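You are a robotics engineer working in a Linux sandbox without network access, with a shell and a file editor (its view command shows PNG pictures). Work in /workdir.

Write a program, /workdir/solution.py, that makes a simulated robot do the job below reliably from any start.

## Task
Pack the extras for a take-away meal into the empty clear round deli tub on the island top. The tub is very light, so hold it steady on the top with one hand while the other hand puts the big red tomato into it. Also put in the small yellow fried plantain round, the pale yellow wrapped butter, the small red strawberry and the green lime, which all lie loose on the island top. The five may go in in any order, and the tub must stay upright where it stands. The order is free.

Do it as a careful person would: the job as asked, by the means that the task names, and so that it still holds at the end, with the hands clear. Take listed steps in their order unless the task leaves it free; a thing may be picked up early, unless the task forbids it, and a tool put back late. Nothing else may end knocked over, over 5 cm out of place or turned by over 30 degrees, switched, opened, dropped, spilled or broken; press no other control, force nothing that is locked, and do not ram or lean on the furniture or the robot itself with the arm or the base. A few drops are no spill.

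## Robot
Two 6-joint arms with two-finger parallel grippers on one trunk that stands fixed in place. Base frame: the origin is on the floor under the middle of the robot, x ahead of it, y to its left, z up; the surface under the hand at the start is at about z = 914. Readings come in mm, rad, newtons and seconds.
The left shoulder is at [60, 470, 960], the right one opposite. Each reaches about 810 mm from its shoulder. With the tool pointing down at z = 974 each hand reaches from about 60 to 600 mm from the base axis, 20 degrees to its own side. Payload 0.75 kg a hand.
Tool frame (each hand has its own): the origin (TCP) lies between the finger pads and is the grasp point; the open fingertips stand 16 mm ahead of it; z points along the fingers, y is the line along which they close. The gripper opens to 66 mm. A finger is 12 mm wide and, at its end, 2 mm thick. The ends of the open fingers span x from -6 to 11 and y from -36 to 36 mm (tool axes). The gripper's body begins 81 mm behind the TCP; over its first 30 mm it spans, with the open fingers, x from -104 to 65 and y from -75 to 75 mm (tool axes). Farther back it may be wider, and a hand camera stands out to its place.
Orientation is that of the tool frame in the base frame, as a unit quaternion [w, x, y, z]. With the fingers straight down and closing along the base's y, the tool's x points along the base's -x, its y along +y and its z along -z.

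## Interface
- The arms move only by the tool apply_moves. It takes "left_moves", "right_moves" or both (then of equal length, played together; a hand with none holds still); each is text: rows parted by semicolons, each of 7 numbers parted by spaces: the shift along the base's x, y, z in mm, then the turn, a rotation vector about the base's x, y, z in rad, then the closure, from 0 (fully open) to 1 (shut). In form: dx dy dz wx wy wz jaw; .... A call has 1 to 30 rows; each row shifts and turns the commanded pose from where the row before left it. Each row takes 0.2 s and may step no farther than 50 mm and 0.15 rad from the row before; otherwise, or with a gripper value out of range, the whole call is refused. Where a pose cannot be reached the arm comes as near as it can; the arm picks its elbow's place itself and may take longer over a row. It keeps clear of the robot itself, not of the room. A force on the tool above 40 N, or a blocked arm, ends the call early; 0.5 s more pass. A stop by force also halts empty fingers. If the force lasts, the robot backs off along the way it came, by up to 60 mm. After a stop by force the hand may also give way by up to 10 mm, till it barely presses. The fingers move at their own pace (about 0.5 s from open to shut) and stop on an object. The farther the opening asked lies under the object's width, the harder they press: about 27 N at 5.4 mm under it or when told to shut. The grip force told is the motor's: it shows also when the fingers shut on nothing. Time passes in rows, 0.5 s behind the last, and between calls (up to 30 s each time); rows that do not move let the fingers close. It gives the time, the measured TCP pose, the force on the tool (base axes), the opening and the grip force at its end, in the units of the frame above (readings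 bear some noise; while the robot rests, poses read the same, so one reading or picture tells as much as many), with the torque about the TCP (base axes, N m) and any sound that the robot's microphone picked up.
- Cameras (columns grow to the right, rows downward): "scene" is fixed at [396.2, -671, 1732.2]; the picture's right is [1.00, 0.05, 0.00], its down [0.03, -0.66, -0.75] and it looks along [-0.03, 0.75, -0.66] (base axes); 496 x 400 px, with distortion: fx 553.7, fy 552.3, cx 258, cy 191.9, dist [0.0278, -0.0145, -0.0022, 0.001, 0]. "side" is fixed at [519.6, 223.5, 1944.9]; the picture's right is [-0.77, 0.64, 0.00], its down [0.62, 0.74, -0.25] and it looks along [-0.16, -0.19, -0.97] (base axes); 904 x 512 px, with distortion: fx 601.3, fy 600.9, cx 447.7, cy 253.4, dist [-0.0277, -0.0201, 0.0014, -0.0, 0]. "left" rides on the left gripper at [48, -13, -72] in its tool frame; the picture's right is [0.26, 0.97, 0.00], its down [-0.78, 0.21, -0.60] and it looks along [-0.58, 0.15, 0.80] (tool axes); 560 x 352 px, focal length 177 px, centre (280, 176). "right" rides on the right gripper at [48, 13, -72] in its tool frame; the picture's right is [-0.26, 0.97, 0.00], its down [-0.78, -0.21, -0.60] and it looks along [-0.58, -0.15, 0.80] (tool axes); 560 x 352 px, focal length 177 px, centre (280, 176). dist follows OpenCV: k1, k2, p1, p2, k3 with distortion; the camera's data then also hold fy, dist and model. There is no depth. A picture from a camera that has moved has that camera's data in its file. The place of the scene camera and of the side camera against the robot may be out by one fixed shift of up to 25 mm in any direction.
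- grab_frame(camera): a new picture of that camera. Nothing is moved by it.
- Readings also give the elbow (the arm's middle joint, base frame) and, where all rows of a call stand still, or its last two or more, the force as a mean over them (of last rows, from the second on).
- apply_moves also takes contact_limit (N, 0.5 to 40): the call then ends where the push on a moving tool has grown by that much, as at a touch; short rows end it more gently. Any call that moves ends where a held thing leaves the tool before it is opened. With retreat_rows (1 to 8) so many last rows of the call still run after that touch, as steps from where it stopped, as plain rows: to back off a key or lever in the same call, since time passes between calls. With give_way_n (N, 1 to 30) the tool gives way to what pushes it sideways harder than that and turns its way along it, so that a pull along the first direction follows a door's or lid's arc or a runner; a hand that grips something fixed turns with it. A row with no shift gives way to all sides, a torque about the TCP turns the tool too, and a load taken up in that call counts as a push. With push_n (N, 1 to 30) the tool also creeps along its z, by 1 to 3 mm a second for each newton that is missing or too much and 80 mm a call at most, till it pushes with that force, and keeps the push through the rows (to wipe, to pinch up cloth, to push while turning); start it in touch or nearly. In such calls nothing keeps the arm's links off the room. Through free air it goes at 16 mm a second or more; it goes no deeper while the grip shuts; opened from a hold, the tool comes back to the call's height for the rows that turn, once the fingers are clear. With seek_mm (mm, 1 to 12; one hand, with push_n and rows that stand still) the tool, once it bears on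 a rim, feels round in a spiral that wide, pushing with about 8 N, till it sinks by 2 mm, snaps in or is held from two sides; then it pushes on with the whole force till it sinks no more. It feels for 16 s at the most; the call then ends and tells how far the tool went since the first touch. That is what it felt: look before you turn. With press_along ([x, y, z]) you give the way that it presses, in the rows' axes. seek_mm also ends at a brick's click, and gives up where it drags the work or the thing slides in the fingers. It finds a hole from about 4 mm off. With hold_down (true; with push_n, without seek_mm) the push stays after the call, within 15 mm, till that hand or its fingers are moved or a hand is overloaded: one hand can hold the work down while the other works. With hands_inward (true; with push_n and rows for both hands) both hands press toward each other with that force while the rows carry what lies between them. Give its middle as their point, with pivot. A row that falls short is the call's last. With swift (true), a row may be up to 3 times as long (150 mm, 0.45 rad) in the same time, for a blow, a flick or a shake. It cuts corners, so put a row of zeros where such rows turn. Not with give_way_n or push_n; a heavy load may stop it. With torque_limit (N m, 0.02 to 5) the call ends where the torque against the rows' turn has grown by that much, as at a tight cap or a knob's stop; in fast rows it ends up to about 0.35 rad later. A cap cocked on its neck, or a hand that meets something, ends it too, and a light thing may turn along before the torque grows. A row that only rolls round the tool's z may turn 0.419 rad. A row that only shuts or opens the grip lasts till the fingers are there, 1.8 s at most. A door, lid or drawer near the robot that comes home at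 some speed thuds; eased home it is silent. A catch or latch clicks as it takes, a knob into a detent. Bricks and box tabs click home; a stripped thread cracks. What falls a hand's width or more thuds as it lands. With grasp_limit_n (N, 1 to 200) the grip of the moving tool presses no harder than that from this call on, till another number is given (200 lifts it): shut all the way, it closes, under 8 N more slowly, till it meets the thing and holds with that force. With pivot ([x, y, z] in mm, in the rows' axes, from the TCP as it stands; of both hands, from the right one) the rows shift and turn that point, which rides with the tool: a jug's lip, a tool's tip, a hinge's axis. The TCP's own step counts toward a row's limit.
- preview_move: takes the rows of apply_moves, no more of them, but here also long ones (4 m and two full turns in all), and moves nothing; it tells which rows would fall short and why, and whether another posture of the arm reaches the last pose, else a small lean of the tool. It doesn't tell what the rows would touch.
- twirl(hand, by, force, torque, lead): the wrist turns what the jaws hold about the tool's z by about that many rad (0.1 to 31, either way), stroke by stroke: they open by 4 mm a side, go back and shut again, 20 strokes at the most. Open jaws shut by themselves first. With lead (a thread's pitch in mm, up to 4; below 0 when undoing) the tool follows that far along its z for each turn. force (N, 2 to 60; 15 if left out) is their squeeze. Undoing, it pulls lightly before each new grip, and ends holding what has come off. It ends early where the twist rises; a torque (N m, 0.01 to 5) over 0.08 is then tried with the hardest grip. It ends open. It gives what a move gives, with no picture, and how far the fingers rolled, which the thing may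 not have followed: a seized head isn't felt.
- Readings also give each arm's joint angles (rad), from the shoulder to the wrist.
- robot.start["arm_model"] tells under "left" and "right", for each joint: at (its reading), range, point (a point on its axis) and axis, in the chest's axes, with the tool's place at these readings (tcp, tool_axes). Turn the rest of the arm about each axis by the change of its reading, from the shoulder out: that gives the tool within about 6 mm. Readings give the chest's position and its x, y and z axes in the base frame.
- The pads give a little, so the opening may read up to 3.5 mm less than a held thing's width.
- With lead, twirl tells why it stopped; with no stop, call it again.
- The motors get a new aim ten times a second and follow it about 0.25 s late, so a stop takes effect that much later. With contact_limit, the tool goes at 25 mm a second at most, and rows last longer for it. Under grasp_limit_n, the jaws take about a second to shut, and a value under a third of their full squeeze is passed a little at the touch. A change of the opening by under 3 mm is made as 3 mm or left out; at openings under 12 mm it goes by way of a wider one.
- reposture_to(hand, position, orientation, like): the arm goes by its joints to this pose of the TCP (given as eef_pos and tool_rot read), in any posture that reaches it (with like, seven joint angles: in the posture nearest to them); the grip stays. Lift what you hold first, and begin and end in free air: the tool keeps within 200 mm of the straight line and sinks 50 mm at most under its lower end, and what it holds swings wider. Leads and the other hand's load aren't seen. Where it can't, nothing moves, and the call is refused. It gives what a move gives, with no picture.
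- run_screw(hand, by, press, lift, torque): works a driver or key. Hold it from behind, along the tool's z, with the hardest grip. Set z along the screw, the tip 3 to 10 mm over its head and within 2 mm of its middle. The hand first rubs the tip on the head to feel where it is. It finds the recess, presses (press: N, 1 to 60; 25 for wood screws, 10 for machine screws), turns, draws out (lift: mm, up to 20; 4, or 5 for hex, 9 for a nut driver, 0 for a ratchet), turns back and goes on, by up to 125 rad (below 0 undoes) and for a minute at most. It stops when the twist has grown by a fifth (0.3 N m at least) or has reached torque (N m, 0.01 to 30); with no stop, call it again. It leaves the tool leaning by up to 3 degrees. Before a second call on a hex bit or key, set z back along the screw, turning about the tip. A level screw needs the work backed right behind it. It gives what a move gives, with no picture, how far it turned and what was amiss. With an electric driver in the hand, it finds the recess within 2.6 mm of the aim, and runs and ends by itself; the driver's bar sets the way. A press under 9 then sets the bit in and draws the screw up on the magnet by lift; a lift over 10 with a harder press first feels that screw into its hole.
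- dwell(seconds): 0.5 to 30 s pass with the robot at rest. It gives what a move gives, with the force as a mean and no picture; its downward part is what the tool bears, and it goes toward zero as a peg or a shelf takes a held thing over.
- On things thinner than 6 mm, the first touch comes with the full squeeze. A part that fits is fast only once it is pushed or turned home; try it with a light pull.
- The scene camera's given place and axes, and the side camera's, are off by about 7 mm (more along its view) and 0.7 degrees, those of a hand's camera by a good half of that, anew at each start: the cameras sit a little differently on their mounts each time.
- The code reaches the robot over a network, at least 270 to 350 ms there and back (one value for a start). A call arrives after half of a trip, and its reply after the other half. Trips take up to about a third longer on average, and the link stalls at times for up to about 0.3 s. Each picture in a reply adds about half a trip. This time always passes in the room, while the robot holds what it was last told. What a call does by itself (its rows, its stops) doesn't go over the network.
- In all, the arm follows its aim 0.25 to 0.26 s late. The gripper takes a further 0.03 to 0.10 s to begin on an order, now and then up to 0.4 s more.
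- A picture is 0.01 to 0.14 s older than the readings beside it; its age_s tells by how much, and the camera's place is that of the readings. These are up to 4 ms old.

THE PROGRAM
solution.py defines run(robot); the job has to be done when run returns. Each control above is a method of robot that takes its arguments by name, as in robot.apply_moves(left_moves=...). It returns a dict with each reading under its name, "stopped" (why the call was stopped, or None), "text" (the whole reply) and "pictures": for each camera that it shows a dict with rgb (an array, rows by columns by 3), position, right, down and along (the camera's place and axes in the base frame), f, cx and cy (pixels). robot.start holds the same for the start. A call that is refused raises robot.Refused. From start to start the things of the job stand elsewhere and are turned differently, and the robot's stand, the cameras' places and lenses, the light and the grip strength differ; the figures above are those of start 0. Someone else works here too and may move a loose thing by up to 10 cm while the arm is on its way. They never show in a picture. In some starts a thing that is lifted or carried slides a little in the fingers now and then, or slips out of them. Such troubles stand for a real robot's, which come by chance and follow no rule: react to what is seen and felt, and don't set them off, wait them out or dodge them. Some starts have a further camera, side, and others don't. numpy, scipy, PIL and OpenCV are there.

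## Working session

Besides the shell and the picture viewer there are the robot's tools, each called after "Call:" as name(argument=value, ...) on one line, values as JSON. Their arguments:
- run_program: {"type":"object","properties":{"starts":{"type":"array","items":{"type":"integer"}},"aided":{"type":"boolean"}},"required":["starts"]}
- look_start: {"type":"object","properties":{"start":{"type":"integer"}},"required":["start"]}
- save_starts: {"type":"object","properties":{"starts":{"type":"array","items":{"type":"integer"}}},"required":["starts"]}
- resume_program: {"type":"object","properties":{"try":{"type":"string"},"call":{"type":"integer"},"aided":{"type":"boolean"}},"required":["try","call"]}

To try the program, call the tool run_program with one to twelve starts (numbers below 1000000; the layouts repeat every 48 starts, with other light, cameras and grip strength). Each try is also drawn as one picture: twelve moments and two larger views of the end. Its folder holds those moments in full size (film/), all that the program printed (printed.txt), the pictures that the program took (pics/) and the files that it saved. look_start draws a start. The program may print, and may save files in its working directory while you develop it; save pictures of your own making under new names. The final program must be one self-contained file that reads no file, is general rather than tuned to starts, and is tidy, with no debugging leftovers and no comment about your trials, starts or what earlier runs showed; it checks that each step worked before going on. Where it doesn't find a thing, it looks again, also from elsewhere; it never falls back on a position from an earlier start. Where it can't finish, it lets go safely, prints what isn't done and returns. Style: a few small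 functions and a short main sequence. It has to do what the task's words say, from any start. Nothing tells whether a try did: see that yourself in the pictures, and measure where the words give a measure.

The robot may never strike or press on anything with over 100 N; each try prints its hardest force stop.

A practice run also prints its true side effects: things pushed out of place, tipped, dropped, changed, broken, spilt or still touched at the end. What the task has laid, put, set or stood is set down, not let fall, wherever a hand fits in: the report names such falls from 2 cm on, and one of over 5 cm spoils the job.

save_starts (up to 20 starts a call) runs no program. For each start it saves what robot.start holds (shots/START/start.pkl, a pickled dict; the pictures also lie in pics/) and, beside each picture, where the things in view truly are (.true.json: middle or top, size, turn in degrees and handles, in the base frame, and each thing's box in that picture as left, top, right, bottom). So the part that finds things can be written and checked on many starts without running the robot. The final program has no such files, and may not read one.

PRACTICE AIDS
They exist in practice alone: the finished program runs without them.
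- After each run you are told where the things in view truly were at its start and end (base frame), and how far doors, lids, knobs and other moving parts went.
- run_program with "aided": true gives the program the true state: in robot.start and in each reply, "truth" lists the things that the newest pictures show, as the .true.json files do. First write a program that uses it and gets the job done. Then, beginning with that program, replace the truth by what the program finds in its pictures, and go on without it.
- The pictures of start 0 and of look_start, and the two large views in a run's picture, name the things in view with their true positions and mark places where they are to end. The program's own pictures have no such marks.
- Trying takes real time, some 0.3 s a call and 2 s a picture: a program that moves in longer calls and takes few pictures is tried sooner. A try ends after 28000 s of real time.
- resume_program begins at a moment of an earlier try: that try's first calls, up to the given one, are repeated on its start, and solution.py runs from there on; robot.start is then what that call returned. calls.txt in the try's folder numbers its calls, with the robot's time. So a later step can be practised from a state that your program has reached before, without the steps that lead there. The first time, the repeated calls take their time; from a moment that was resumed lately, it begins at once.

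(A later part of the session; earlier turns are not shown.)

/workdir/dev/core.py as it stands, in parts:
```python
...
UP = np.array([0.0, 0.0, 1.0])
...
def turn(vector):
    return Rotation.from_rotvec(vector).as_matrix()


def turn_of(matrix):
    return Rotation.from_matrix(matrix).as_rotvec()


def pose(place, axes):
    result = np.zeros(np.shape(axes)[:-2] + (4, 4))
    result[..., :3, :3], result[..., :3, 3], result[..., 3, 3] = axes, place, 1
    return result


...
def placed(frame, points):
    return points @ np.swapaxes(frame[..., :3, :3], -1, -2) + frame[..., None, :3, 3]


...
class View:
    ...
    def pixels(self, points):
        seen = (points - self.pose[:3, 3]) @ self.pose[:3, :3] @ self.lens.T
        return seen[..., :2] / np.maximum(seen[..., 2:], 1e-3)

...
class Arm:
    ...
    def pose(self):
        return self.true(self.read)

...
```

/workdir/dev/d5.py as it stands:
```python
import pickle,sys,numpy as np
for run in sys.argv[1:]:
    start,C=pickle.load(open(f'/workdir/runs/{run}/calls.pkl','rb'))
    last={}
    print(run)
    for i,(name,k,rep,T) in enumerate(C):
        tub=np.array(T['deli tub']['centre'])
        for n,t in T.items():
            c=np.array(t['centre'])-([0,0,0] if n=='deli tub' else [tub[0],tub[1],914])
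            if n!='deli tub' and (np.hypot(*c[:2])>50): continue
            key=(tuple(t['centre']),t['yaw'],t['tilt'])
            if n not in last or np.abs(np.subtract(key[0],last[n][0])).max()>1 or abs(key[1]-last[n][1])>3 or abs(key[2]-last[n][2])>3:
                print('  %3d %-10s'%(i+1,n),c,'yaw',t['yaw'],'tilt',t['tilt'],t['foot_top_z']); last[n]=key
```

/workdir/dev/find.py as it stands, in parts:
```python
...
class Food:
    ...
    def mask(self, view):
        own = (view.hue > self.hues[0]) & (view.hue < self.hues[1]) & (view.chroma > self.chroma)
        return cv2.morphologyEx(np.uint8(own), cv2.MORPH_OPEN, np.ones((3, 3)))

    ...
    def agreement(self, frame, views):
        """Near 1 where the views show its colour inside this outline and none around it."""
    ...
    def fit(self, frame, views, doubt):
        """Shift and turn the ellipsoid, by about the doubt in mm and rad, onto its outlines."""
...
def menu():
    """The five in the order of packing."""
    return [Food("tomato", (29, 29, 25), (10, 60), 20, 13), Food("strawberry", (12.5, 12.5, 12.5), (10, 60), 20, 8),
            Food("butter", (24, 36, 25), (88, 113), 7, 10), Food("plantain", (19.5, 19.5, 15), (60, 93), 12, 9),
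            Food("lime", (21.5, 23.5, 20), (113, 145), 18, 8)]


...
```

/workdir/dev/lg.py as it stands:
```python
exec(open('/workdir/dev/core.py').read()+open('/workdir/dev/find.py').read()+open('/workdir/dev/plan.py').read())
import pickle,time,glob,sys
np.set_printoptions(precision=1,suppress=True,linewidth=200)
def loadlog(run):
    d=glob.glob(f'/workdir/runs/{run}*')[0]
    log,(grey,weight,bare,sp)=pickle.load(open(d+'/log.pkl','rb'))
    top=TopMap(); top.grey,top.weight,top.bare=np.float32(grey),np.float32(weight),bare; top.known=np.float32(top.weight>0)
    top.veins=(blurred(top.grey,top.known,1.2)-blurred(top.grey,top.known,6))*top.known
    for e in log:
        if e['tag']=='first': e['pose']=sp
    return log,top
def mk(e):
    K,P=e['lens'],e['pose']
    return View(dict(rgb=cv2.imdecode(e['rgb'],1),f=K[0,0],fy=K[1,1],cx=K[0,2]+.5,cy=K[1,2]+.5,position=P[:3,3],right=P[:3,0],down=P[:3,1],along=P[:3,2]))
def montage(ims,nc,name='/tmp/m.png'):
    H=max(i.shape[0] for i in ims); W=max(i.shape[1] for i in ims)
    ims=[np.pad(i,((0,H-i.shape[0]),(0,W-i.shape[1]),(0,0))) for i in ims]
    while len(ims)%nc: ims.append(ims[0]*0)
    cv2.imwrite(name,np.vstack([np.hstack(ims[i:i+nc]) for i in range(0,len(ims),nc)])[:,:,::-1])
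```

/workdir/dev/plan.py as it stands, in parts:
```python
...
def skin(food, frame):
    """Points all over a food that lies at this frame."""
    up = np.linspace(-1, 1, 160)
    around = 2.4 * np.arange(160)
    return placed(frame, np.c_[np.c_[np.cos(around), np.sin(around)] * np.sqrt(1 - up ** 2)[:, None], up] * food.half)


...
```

```bash
cd /workdir/dev; cat /tmp/s_STBLP.txt | cut -c1-200; python3 d5.py 013_start8 013_start15 | grep -v "deli tub" | cut -c1-100
```

```text
 0 [556, 793] Sl  r13 z 29 l11>18 | Tl  r13 z 58 l15>33 w66 c95 | Bl  r20 z 78 l19>70 | Ll* r29 z 77 l 7>70 | Pl  r31 z 78 l19>73 || Tr19 [33. 18. 69. 73. 70.]
 2 [553, 664] Sl* r 9 z 31 l 7>18 | Tl  r13 z 73 l20>33 w4 c68 | Bl  r20 z 77 l30>69 | Ll* r29 z 76 l 6>73 | Pl  r30 z 76 l10>73 || Tr18 [32. 20. 69. 73. 71.]
 4 [571, 657] Sl* r20 z 34 l17>18 | Tl  r 6 z 63 l22>33 w4 c67 | Bl  r26 z 83 l25>74 | Lr  r29 z 81 l32>77 | Pl  r32 z 75 l10>68 || Tr16 [33. 18. 74. 68. 77.]
 6 [654, 658] Sr  r35 z 60 l43>16 | Tl  r10 z 73 l35>29 w4 c75 | Bl  r25 z 76 l41>74 | Lr  r30 z 75 l43>68 | Pl  r31 z 84 l43>78 || Tr16 [29. 16. 73. 78. 68.]
 8 [629, 683] Sl* r29 z 49 l34>16 | Tl  r10 z 70 l26>32 w4 c71 | Br  r21 z 83 l41>73 | Lr  r30 z 83 l42>69 | Pl  r32 z 79 l27>76 || Tr18 [32. 17. 73. 76. 69.]
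10 [547, 722] Sl  r12 z 29 l11>18 | Tl  r 9 z 65 l22>32 w4 c66 | Bl  r21 z 76 l25>68 | Ll* r27 z 76 l 6>74 | Pl  r33 z 74 l16>72 || Tr18 [32. 17. 69. 72. 74.]
12 [562, 722] Sl* r17 z 32 l14>18 | Tl  r 3 z 65 l24>32 w4 c68 | Bl  r27 z 83 l19>75 | Ll* r25 z 76 l13>70 | Pl  r30 z 77 l12>73 || Tr15 [32. 21. 74. 73. 69.]
14 [578, 697] Sl* r24 z 34 l18>18 | Tl  r 9 z 65 l24>34 w4 c70 | Bl  r17 z 71 l31>67 | Ll* r27 z 77 l12>71 | Pl  r30 z 78 l16>83 || Tr18 [34. 18. 68. 83. 70.]
16 [585, 690] Sl* r24 z 37 l21>18 | Tl  r15 z 70 l24>30 w4 c71 | Bl  r23 z 78 l28>71 | Ll* r25 z 76 l14>68 | Pl  r29 z 73 l27>81 || Tr15 [30. 18. 71. 81. 68.]
18 [553, 704] Sl* r11 z 31 l 9>18 | Tl  r12 z 67 l18>32 w4 c65 | Bl  r30 z 77 l31>71 | Ll* r29 z 79 l 6>75 | Pl  r34 z 73 l 8>69 || Tr16 [32. 18. 71. 69. 75.]
20 [682, 725] Sl* r28 z 68 l51>17 | Tl  r21 z 80 l40>33 w4 c78 | Br  r23 z 86 l51>75 | Lr  r31 z 87 l58>76 | Pl  r35 z 84 l41>78 || Tr16 [32. 17. 74. 78. 75.]
22 [485, 716] Sl* r 4 z 30 l 5>18 | Tl  r12 z 65 l22>33 w4 c65 | Bl  r25 z 84 l20>72 | Ll* r27 z 77 l13>73 | Pl  r30 z 75 l11>72 || Tr16 [33. 16. 71. 72. 73.]
24 [637, 607] Sr  r27 z 43 l26>20 | Tr  r 6 z 65 l24>34 w4 c69 | Br  r23 z 85 l31>69 | Ll  r31 z 73 l40>69 | Pr  r29 z 79 l19>74 || Tr18 [34. 18. 68. 74. 69.]
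26 [644, 621] Sr  r24 z 46 l31>20 | Tl  r10 z 71 l32>33 w4 c71 | Br  r23 z 83 l34>68 | Lr  r28 z 78 l23>70 | Pr  r27 z 78 l23>75 || Tr19 [33. 18. 68. 75. 69.]
28 [621, 711] Sl* r27 z 47 l32>20 | Tl  r21 z 75 l32>32 w4 c72 | Bl  r20 z 77 l35>69 | Lr  r28 z 83 l45>70 | Pl  r27 z 77 l24>69 || Tr17 [32. 18. 68. 69. 70.]
30 [618, 643] Sl* r31 z 46 l32>17 | Tl  r11 z 67 l29>39 w4 c67 | Bl  r19 z 78 l33>62 | Lr  r32 z 77 l42>79 | Pl  r26 z 75 l32>70 || Tr19 [34. 17. 64. 70. 79.]
32 [640, 678] Sl* r30 z 53 l37>17 | Tl  r 6 z 70 l33>39 w4 c72 | Bl  r22 z 81 l37>67 | Ll  r26 z 81 l27>74 | Pl  r26 z 82 l39>71 || Tr20 [33. 16. 65. 71. 74.]
34 [664, 673] Sr  r28 z 64 l47>17 | Tl  r19 z 78 l34>33 w4 c75 | Br  r22 z 83 l48>72 | Lr  r29 z 83 l34>82 | Pl  r28 z 80 l35>68 || Tr17 [32. 17. 72. 68. 79.]
36 [606, 743] Sl* r29 z 43 l28>17 | Tl  r13 z 72 l29>33 w4 c72 | Bl  r18 z 71 l36>64 | Ll* r31 z 79 l32>76 | Pl  r30 z 76 l19>69 || Tr20 [34. 17. 64. 69. 76.]
38 [592, 561] Sr  r18 z 31 l13>18 | Tr  r12 z 70 l19>29 w4 c68 | Br  r19 z 76 l16>68 | Lr  r26 z 74 l24>71 | Pr  r27 z 71 l 6>64 || Tr16 [29. 18. 68. 64. 71.]
40 [627, 605] Sr  r26 z 41 l28>20 | Tr  r 9 z 65 l29>33 w4 c67 | Bl  r20 z 76 l34>65 | Lr  r31 z 80 l31>82 | Pr  r34 z 82 l33>90 || Tr19 [33. 18. 70. 90. 81.]
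42 [510, 728] Sl  r 9 z 28 l 5>18 | Tl  r 8 z 65 l20>33 w4 c63 | Bl  r27 z 82 l24>70 | Ll  r28 z 76 l 8>75 | Pl  r29 z 74 l 6>69 || Tr16 [32. 18. 70. 69. 75.]
44 [559, 719] Sl* r16 z 32 l11>18 | Tl  r19 z 69 l19>32 w4 c66 | Bl  r27 z 83 l19>74 | Ll* r26 z 77 l 7>72 | Pl  r30 z 75 l10>71 || Tr13 [32. 20. 74. 71. 72.]
46 [580, 689] Sl* r21 z 34 l19>18 | Tl  r13 z 66 l23>33 w4 c68 | Bl  r21 z 76 l33>63 | Ll  r29 z 78 l13>76 | Pl  r31 z 76 l17>72 || Tr19 [34. 18. 62. 72. 75.]
median [32. 18. 70. 72. 72.] max sorted [70. 71. 73. 73. 73. 74. 74. 74. 74. 74. 75. 75. 75. 75. 76. 76. 77. 78. 78. 79. 79. 81. 83. 90.]
013_start8
   39 strawberry [ 16. -19. 107.] yaw -141.0 tilt 32 [1003.0, 1040.0]
   42 strawberry [ 22. -20.  65.] yaw -137.0 tilt 31 [959.0, 998.0]
   43 strawberry [ 23. -20.  42.] yaw -137.0 tilt 31 [937.0, 976.0]
   44 strawberry [ 22. -15.  19.] yaw -136.0 tilt 48 [912.0, 953.0]
   65 strawberry [ 19. -18.  19.] yaw -134.0 tilt 47 [911.0, 956.0]
   66 tomato     [ 15. -15. 114.] yaw -136.0 tilt 38 [982.0, 1073.0]
   66 strawberry [ 20. -18.  20.] yaw -131.0 tilt 45 [911.0, 956.0]
   68 tomato     [ 13. -13.  79.] yaw -136.0 tilt 39 [947.0, 1040.0]
   69 tomato     [ 13. -15.  69.] yaw -138.0 tilt 40 [937.0, 1030.0]
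   70 tomato     [-12.   2.  37.] yaw -124.0 tilt 59 [911.0, 991.0]
   70 strawberry [ 18. -22.  20.] yaw -125.0 tilt 45 [911.0, 957.0]
   74 tomato     [-13.   3.  38.] yaw -124.0 tilt 60 [912.0, 992.0]
   74 strawberry [ 17. -22.  21.] yaw -125.0 tilt 44 [912.0, 958.0]
   75 tomato     [-14.   6.  34.] yaw -124.0 tilt 68 [909.0, 988.0]
   75 strawberry [ 18. -22.  19.] yaw -123.0 tilt 48 [910.0, 956.0]
   90 butter     [ 20.   4. 118.] yaw 67.0 tilt 34 [983.0, 1082.0]
   93 tomato     [-13.   6.  34.] yaw -128.0 tilt 68 [909.0, 988.0]
   93 butter     [18. -3. 94.] yaw 64.0 tilt 37 [956.0, 1059.0]
   93 strawberry [ 17. -23.  19.] yaw -127.0 tilt 48 [910.0, 956.0]
   94 butter     [16. -4. 86.] yaw 71.0 tilt 48 [946.0, 1055.0]
   94 strawberry [ 18. -23.  19.] yaw -125.0 tilt 48 [910.0, 956.0]
   95 butter     [15. -1. 83.] yaw 85.0 tilt 57 [945.0, 1049.0]
   96 tomato     [-14.   7.  34.] yaw -127.0 tilt 72 [909.0, 987.0]
   96 butter     [16. -5. 84.] yaw 94.0 tilt 59 [944.0, 1052.0]
  109 plantain   [-17. -34. 116.] yaw -7.0 tilt 28 [1005.0, 1055.0]
  112 tomato     [-15.   6.  34.] yaw -119.0 tilt 72 [909.0, 987.0]
  112 plantain   [-23. -33.  94.] yaw -12.0 tilt 48 [979.0, 1036.0]
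  112 butter     [15.  1. 81.] yaw 113.0 tilt 75 [944.0, 1046.0]
  112 strawberry [ 19. -16.  19.] yaw -117.0 tilt 48 [910.0, 955.0]
  113 tomato     [-15.   4.  34.] yaw -112.0 tilt 72 [909.0, 987.0]
  113 plantain   [-23. -29.  88.] yaw -12.0 tilt 50 [973.0, 1031.0]
  113 butter     [15.  3. 81.] yaw 119.0 tilt 74 [944.0, 1046.0]
  113 strawberry [ 21. -18.  19.] yaw -114.0 tilt 48 [910.0, 956.0]
  128 lime       [-34.  14. 136.] yaw 62.0 tilt 51 [1014.0, 1087.0]
  131 lime       [-27.  13. 126.] yaw 70.0 tilt 46 [1005.0, 1074.0]
  132 tomato     [-13.   2.  34.] yaw -112.0 tilt 67 [909.0, 986.0]
  132 plantain   [-22. -29.  89.] yaw -19.0 tilt 51 [973.0, 1032.0]
  132 butter     [15.  1. 80.] yaw 127.0 tilt 77 [945.0, 1043.0]
  132 lime       [-29.  16. 112.] yaw 63.0 tilt 25 [996.0, 1057.0]
  133 plantain   [-20. -30.  90.] yaw -33.0 tilt 68 [974.0, 1034.0]
  133 butter     [16. -5. 79.] yaw 138.0 tilt 82 [946.0, 1041.0]
  133 lime       [-23.  25.  92.] yaw 48.0 tilt 54 [965.0, 1046.0]
013_start15
   38 strawberry [  6.   4. 107.] yaw -116.0 tilt 19 [1003.0, 1040.0]
   41 strawberry [13. 10. 48.] yaw -118.0 tilt 16 [944.0, 980.0]
   42 strawberry [15.  8. 29.] yaw -119.0 tilt 15 [925.0, 961.0]
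   43 strawberry [12.  5. 17.] yaw -117.0 tilt 0 [918.0, 945.0]
   64 strawberry [12.  4. 19.] yaw -112.0 tilt 1 [919.0, 946.0]
   65 tomato     [  4.  24. 116.] yaw 72.0 tilt 15 [995.0, 1065.0]
   67 tomato     [ 7. 20. 83.] yaw 68.0 tilt 11 [965.0, 1030.0]
   67 strawberry [12.  5. 21.] yaw -112.0 tilt 1 [921.0, 949.0]
   68 tomato     [ 7. 19. 71.] yaw 67.0 tilt 26 [945.0, 1024.0]
   69 tomato     [-12.  14.  35.] yaw 47.0 tilt 69 [909.0, 989.0]
   69 strawberry [21.  2. 19.] yaw -151.0 tilt 1 [920.0, 947.0]
   73 tomato     [-12.  14.  37.] yaw 47.0 tilt 69 [911.0, 990.0]
   73 strawberry [21.  2. 21.] yaw -151.0 tilt 1 [921.0, 949.0]
   74 tomato     [-2.  7. 33.] yaw 51.0 tilt 44 [905.0, 989.0]
   74 strawberry [ 27. -12.  17.] yaw -155.0 tilt 1 [918.0, 945.0]
   90 butter     [  4. -25. 131.] yaw -11.0 tilt 47 [991.0, 1098.0]
   93 tomato     [-3.  6. 33.] yaw 52.0 tilt 44 [905.0, 989.0]
   93 butter     [ 11. -21.  97.] yaw -8.0 tilt 46 [957.0, 1064.0]
   93 strawberry [ 27. -12.  17.] yaw -155.0 tilt 1 [918.0, 945.0]
   94 tomato     [-6. 16. 33.] yaw 58.0 tilt 36 [908.0, 985.0]
   94 butter     [ 10. -19.  84.] yaw -9.0 tilt 46 [945.0, 1051.0]
   95 butter     [  6. -16.  79.] yaw -10.0 tilt 48 [939.0, 1047.0]
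   95 strawberry [ 27. -12.  17.] yaw -154.0 tilt 0 [918.0, 945.0]
   96 tomato     [-6. 16. 33.] yaw 60.0 tilt 36 [908.0, 985.0]
   96 butter     [ 10. -19.  83.] yaw -6.0 tilt 46 [944.0, 1051.0]
   96 strawberry [ 27. -11.  17.] yaw -153.0 tilt 0 [918.0, 945.0]
  109 plantain   [ 19.  22. 134.] yaw 131.0 tilt 6 [1032.0, 1065.0]
  112 tomato     [-4. 17. 30.] yaw 48.0 tilt 14 [910.0, 979.0]
  112 plantain   [26. 25. 92.] yaw 133.0 tilt 39 [980.0, 1032.0]
  112 butter     [  5. -12.  70.] yaw -20.0 tilt 69 [931.0, 1036.0]
  112 strawberry [ 26. -12.  17.] yaw -156.0 tilt 0 [918.0, 945.0]
  113 plantain   [24. 26. 90.] yaw 132.0 tilt 37 [978.0, 1030.0]
  113 butter     [  4. -12.  68.] yaw -21.0 tilt 69 [930.0, 1034.0]
  114 plantain   [21. 27. 89.] yaw 142.0 tilt 53 [974.0, 1032.0]
  114 butter     [  3. -12.  70.] yaw -19.0 tilt 67 [931.0, 1036.0]
  115 plantain   [23. 26. 90.] yaw 140.0 tilt 52 [978.0, 1030.0]
```

```bash
cd /workdir/dev; grep -c "NOT PLACED" ../runs/01[1-3]*/printed.txt; cat > h1.py <<'EOF'
exec(open('lg.py').read())
ims=[]
for run in sys.argv[1:]:
    log,top=loadlog(run); foods={f.name:f for f in menu()}
    for e in log:
        if e['tag'] not in('left','right') or not e['hands']: continue
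        P,w,load,grip,mount=e['hands'][e['tag']=='right']
        if not load: continue
        v=mk(e); H=v.pose@np.linalg.inv(mount); f=foods[load]; true=(np.linalg.inv(H)@np.r_[e['truth'][load]['centre'],1])[:3]
        v.pose=mount
        g=f.fit(grip,[v],np.array([8,1,8,.1,.4,.1]))
        print(run,e['call'],'%-10s'%load,'true',true,'prior err',grip[:3,3]-true,'fit err',g[:3,3]-true,'turn',np.degrees(turn_of(g[:3,:3]@grip[:3,:3].T)),'agree %.2f %.2f'%(f.agreement(grip,[v]),f.agreement(g,[v])))
        im=v.rgb.copy()
        for fr,c in((grip,(0,0,255)),(g,(255,0,255))):
            cv2.polylines(im,[cv2.convexHull(np.int32(v.pixels(skin(f,fr))))],True,c,1)
        ims.append(im[60:330,130:430])
montage(ims,6)
EOF
python3 h1.py 012_start2 013_start8 013_start15 011_start2
```

```text
../runs/011_start2/printed.txt:0
../runs/012_start2/printed.txt:0
../runs/013_start15/printed.txt:0
../runs/013_start20/printed.txt:0
../runs/013_start3/printed.txt:0
../runs/013_start8/printed.txt:0
012_start2 24 strawberry true [-1.5  0.7  5.4] prior err [ 2.9 -0.7  1. ] fit err [ 3.1 -0.9  0.6] turn [-0. -0. -0.] agree 0.91 0.91
012_start2 40 strawberry true [-2.   0.4  4. ] prior err [ 1.6 -0.4  2.4] fit err [ 1.8 -0.1  2.4] turn [-0.  0.  0.] agree 0.91 0.91
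012_start2 67 tomato     true [ 4.7  0.4 12.9] prior err [-2.3 -0.4 -0.6] fit err [-2.5 -0.2 -2.8] turn [ 0.1 -5.   0. ] agree 0.80 0.80
012_start2 92 butter     true [-10.4  -0.7  -6.6] prior err [3.9 0.7 5. ] fit err [ 13.4  -0.  -11.6] turn [-2.6 26.2 -5.5] agree 0.81 0.90
012_start2 112 lime       true [-1.4 -0.8  5.1] prior err [ 3.7  0.8 -1.2] fit err [ 2.9  0.5 -1.5] turn [ 0.5  3.7 -0. ] agree 0.90 0.90
012_start2 131 plantain   true [1.  0.3 6. ] prior err [-0.3 -0.3 -1. ] fit err [ 4.  -0.2 -6.9] turn [ -0.  -19.1   0. ] agree 0.88 0.89
013_start8 24 strawberry true [-0.5  3.9 11. ] prior err [ 3.3 -3.9 -0.2] fit err [ 3.3 -3.9 -0.9] turn [-0. -0.  0.] agree 0.88 0.88
013_start8 40 strawberry true [0.2 3.6 3.4] prior err [ 1.  -3.6  3.1] fit err [ 0.6 -3.5  3.1] turn [ 0.  0. -0.] agree 0.86 0.87
013_start8 67 tomato     true [0.6 0.2 9.8] prior err [ 0.6 -0.2 -0.1] fit err [ 2.6  0.3 -2.2] turn [-0.3  7.6 -0. ] agree 0.90 0.90
013_start8 91 butter     true [-0.2  1.4 12.8] prior err [ 2.3 -1.4 -2.5] fit err [  7.8  -1.1 -21.8] turn [ 0.  32.4  0.2] agree 0.88 0.82
013_start8 110 plantain   true [-0.8 -0.1 10.5] prior err [ 1.7  0.1 -3.3] fit err [ 7.9  0.5 -9.7] turn [-0.8 -9.9 -0.1] agree 0.82 0.88
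013_start8 129 lime       true [-0.  -4.1  7.7] prior err [ 1.4  4.1 -2.9] fit err [ 1.1  4.  -1.2] turn [ 0.1 -1.4 -0.1] agree 0.89 0.90
013_start15 23 strawberry true [-0.3  2.4  7.8] prior err [ 2.5 -2.4  0.9] fit err [ 1.6 -2.6  2.8] turn [-0. -0. -0.] agree 0.91 0.91
013_start15 39 strawberry true [-4.7  1.8  7.7] prior err [ 6.1 -1.8 -0.3] fit err [ 5.3 -1.8 -0.8] turn [-0. -0. -0.] agree 0.87 0.89
013_start15 66 tomato     true [-3.6 -0.9 11.6] prior err [4.3 0.9 0.5] fit err [4.5 0.6 1.2] turn [ 0.6 -8.  -0. ] agree 0.91 0.91
013_start15 91 butter     true [-13.2   3.9   2.9] prior err [ 9.6 -3.9  3.3] fit err [ 9.5 -3.5 -7.2] turn [ -0.2 -21.5  -1.3] agree 0.83 0.91
013_start15 110 plantain   true [ 4.7 -0.1  9. ] prior err [-3.6  0.1 -2.5] fit err [-2.5 -0.  -4.6] turn [ -0.2 -11.   -0.1] agree 0.91 0.91
011_start2 24 strawberry true [-2.8  0.6  5.1] prior err [ 4.1 -0.6  0.6] fit err [ 3.6 -0.7  0.6] turn [-0. -0.  0.] agree 0.91 0.91
011_start2 40 strawberry true [-2.2 -0.7  3.8] prior err [2.3 0.7 3.2] fit err [2.5 0.8 2.7] turn [0. 0. 0.] agree 0.91 0.91
```

View /tmp/m.png

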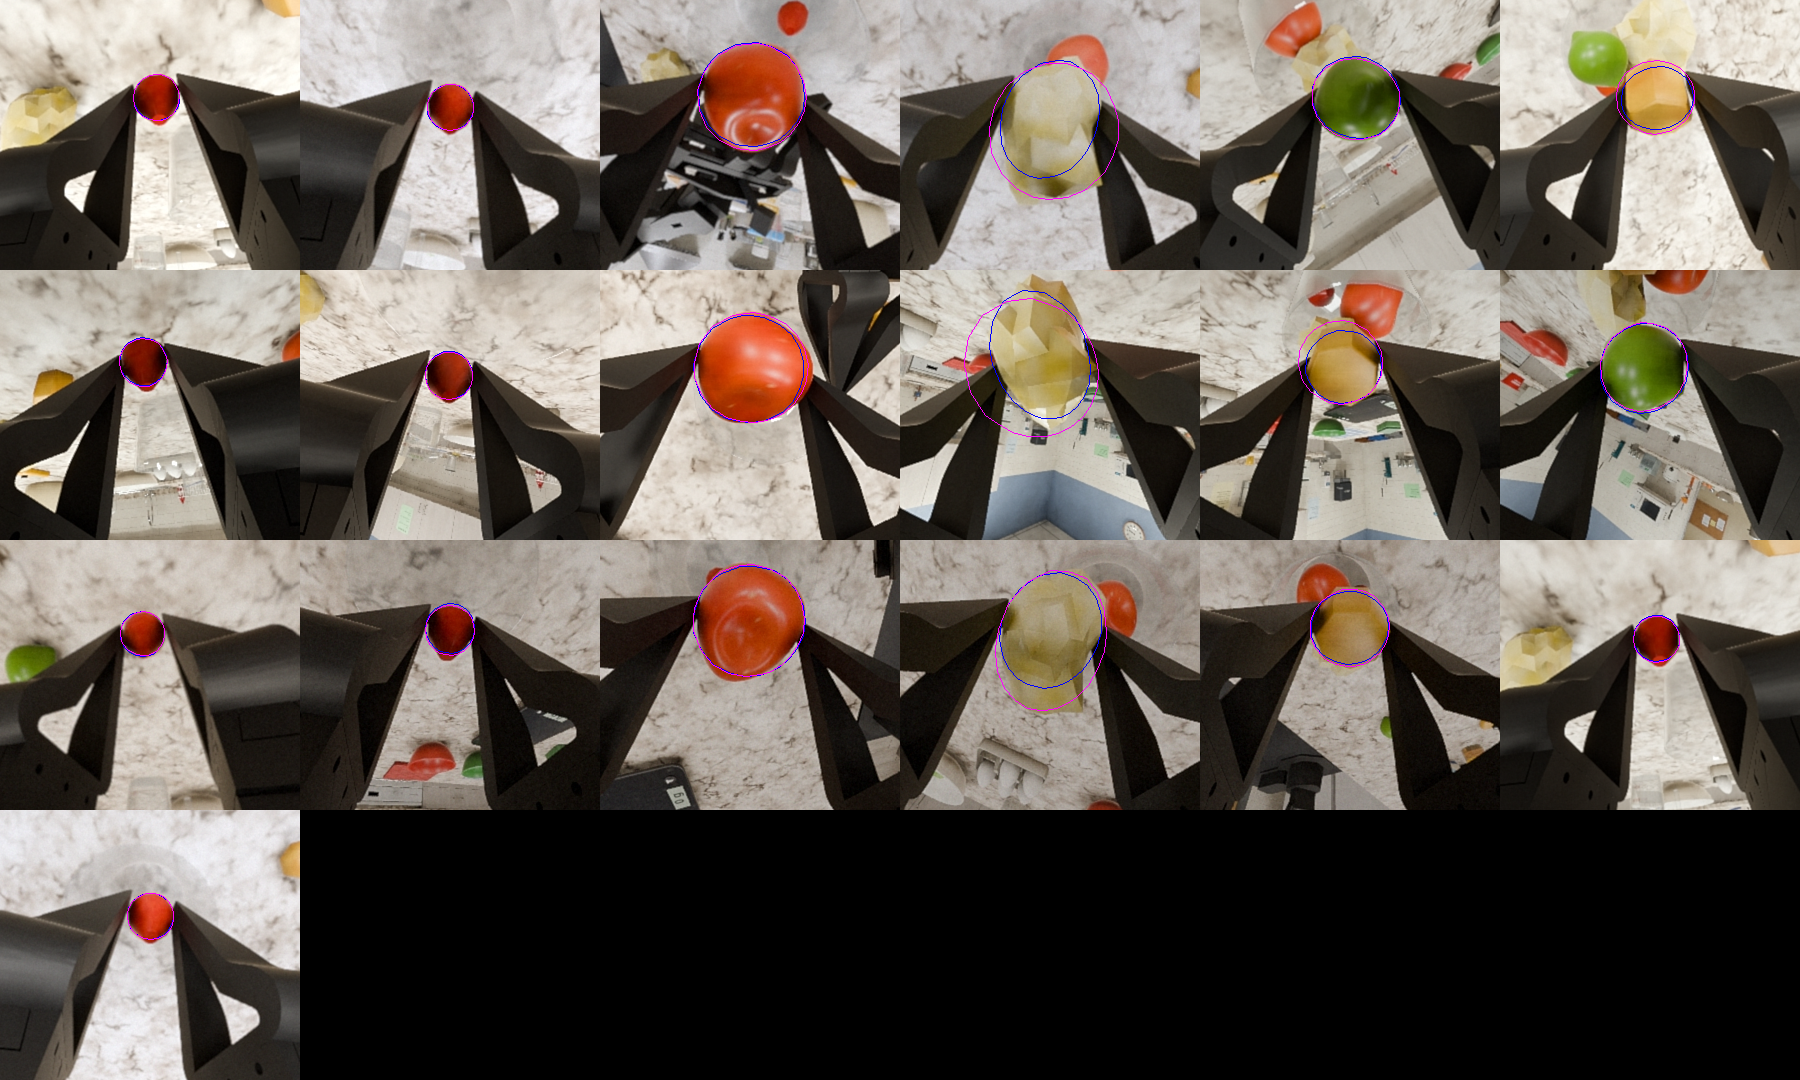

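```bash
cd /workdir/dev; cat > h2.py <<'EOF'
exec(open('lg.py').read())
name=sys.argv[1]; f={f.name:f for f in menu()}[name]
g=np.arange(-44,45,1.0); G=np.stack(np.meshgrid(g,g,g,indexing='ij'),-1).reshape(-1,3)
out=np.zeros(len(G)); cnt=np.zeros(len(G)); n=0; crops=[]
for run in sys.argv[2:]:
    log,top=loadlog(run)
    for e in log:
        t=e['truth'].get(name)
        if not t or t['tilt']>1 or t['centre'][2]>950 or e['tag'] in('first',): continue
        v=mk(e); c=np.array(t['centre']); F=pose(c,turn(np.radians(t['yaw'])*UP))
        d=np.linalg.norm(c-v.pose[:3,3]); px=v.pixels(c)
        if not(25<px[0]<v.rgb.shape[1]-25 and 25<px[1]<v.rgb.shape[0]-25) or (c-v.pose[:3,3])@v.pose[:3,2]<50: continue
        if e['tag']=='scene' and e['call']>30: continue
        m=f.mask(v)
        if f.agreement(pose(c-[0,0,5*(name=='butter')],F[:3,:3]@turn(UP*np.pi/2)),[v])<0.55: continue
        m=cv2.morphologyEx(m,cv2.MORPH_CLOSE,np.ones((7,7)))
        bare=(m==0)&(v.dark==0)&(v.chroma<13)
        p=np.int32(v.pixels(placed(F,G))+.5); ok=(p[:,0]>=0)&(p[:,1]>=0)&(p[:,0]<m.shape[1])&(p[:,1]<m.shape[0])
        out[ok]+=bare[p[ok,1],p[ok,0]]; cnt[ok]+=1; n+=1
        r=int(55*v.lens[0,0]/((c-v.pose[:3,3])@v.pose[:3,2])); crop=cv2.getRectSubPix(v.rgb,(2*r,2*r),tuple(map(float,px))); crops.append(cv2.resize(crop,(150,150),interpolation=cv2.INTER_CUBIC))
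print(n)
V=(out/np.maximum(cnt,1)<0.13).reshape(89,89,89)&(g[None,None]>=-t['size'][2]/2)
ims=[]
for ax in range(3):
    im=np.uint8(V.any(ax).T[::-1]*255); im=cv2.resize(im,(150*2,150*2),interpolation=cv2.INTER_NEAREST); ims.append(np.dstack([im]*3))
for z in range(-30,40,5):
    s=V[:,:,44+z]
    if s.any(): i,j=np.nonzero(s); print(z,'x',i.min()-44,i.max()-44,'y',j.min()-44,j.max()-44,'area',s.sum())
print('volume',V.sum()/1000,'centroid',G[V.ravel()].mean(0))
np.save('/tmp/hull_%s.npy'%name,G[V.ravel()])
montage(crops[:36],12,'/tmp/a.png'); A=cv2.imread('/tmp/a.png')[:,:,::-1]; B=np.hstack(ims); B=np.pad(B,((0,0),(0,A.shape[1]-B.shape[1]),(0,0)))
cv2.imwrite('/tmp/m.png',np.vstack([A,B])[:,:,::-1])
EOF
python3 h2.py butter 012_start2 013_start8 013_start15 013_start3 013_start20 008_start2 007_start15 006_start8 2>&1 | tail -22
```

```text
Traceback (most recent call last):
  File "/workdir/dev/h2.py", line 6, in <module>
    log,top=loadlog(run)
            ~~~~~~~^^^^^
  File "<string>", line 6, in loadlog
TypeError: cannot unpack non-iterable NoneType object
```

```bash
cd /workdir/dev; ls ../runs/*/log.pkl; python3 h2.py butter 012_start2 013_start8 013_start15 013_start3 013_start20 2>&1 | tail -22
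```

```text
../runs/005_start0/log.pkl
../runs/006_start8/log.pkl
../runs/007_start15/log.pkl
../runs/008_start2/log.pkl
../runs/009_start2/log.pkl
../runs/011_start2/log.pkl
../runs/012_start2/log.pkl
../runs/013_start15/log.pkl
../runs/013_start20/log.pkl
../runs/013_start3/log.pkl
../runs/013_start8/log.pkl
30
-30 x -30 29 y -22 20 area 1976
-25 x -32 34 y -25 23 area 2424
-20 x -34 36 y -27 24 area 2657
-15 x -35 35 y -26 24 area 2754
-10 x -36 35 y -26 23 area 2744
-5 x -36 34 y -25 23 area 2645
0 x -35 32 y -24 21 area 2466
5 x -33 30 y -22 20 area 2139
10 x -29 29 y -21 17 area 1614
15 x -26 22 y -19 18 area 1116
20 x -23 19 y -16 17 area 692
25 x -18 18 y -13 11 area 215
30 x -12 -10 y 3 3 area 3
volume 115.349 centroid [-1.2 -1.  -7.8]
```

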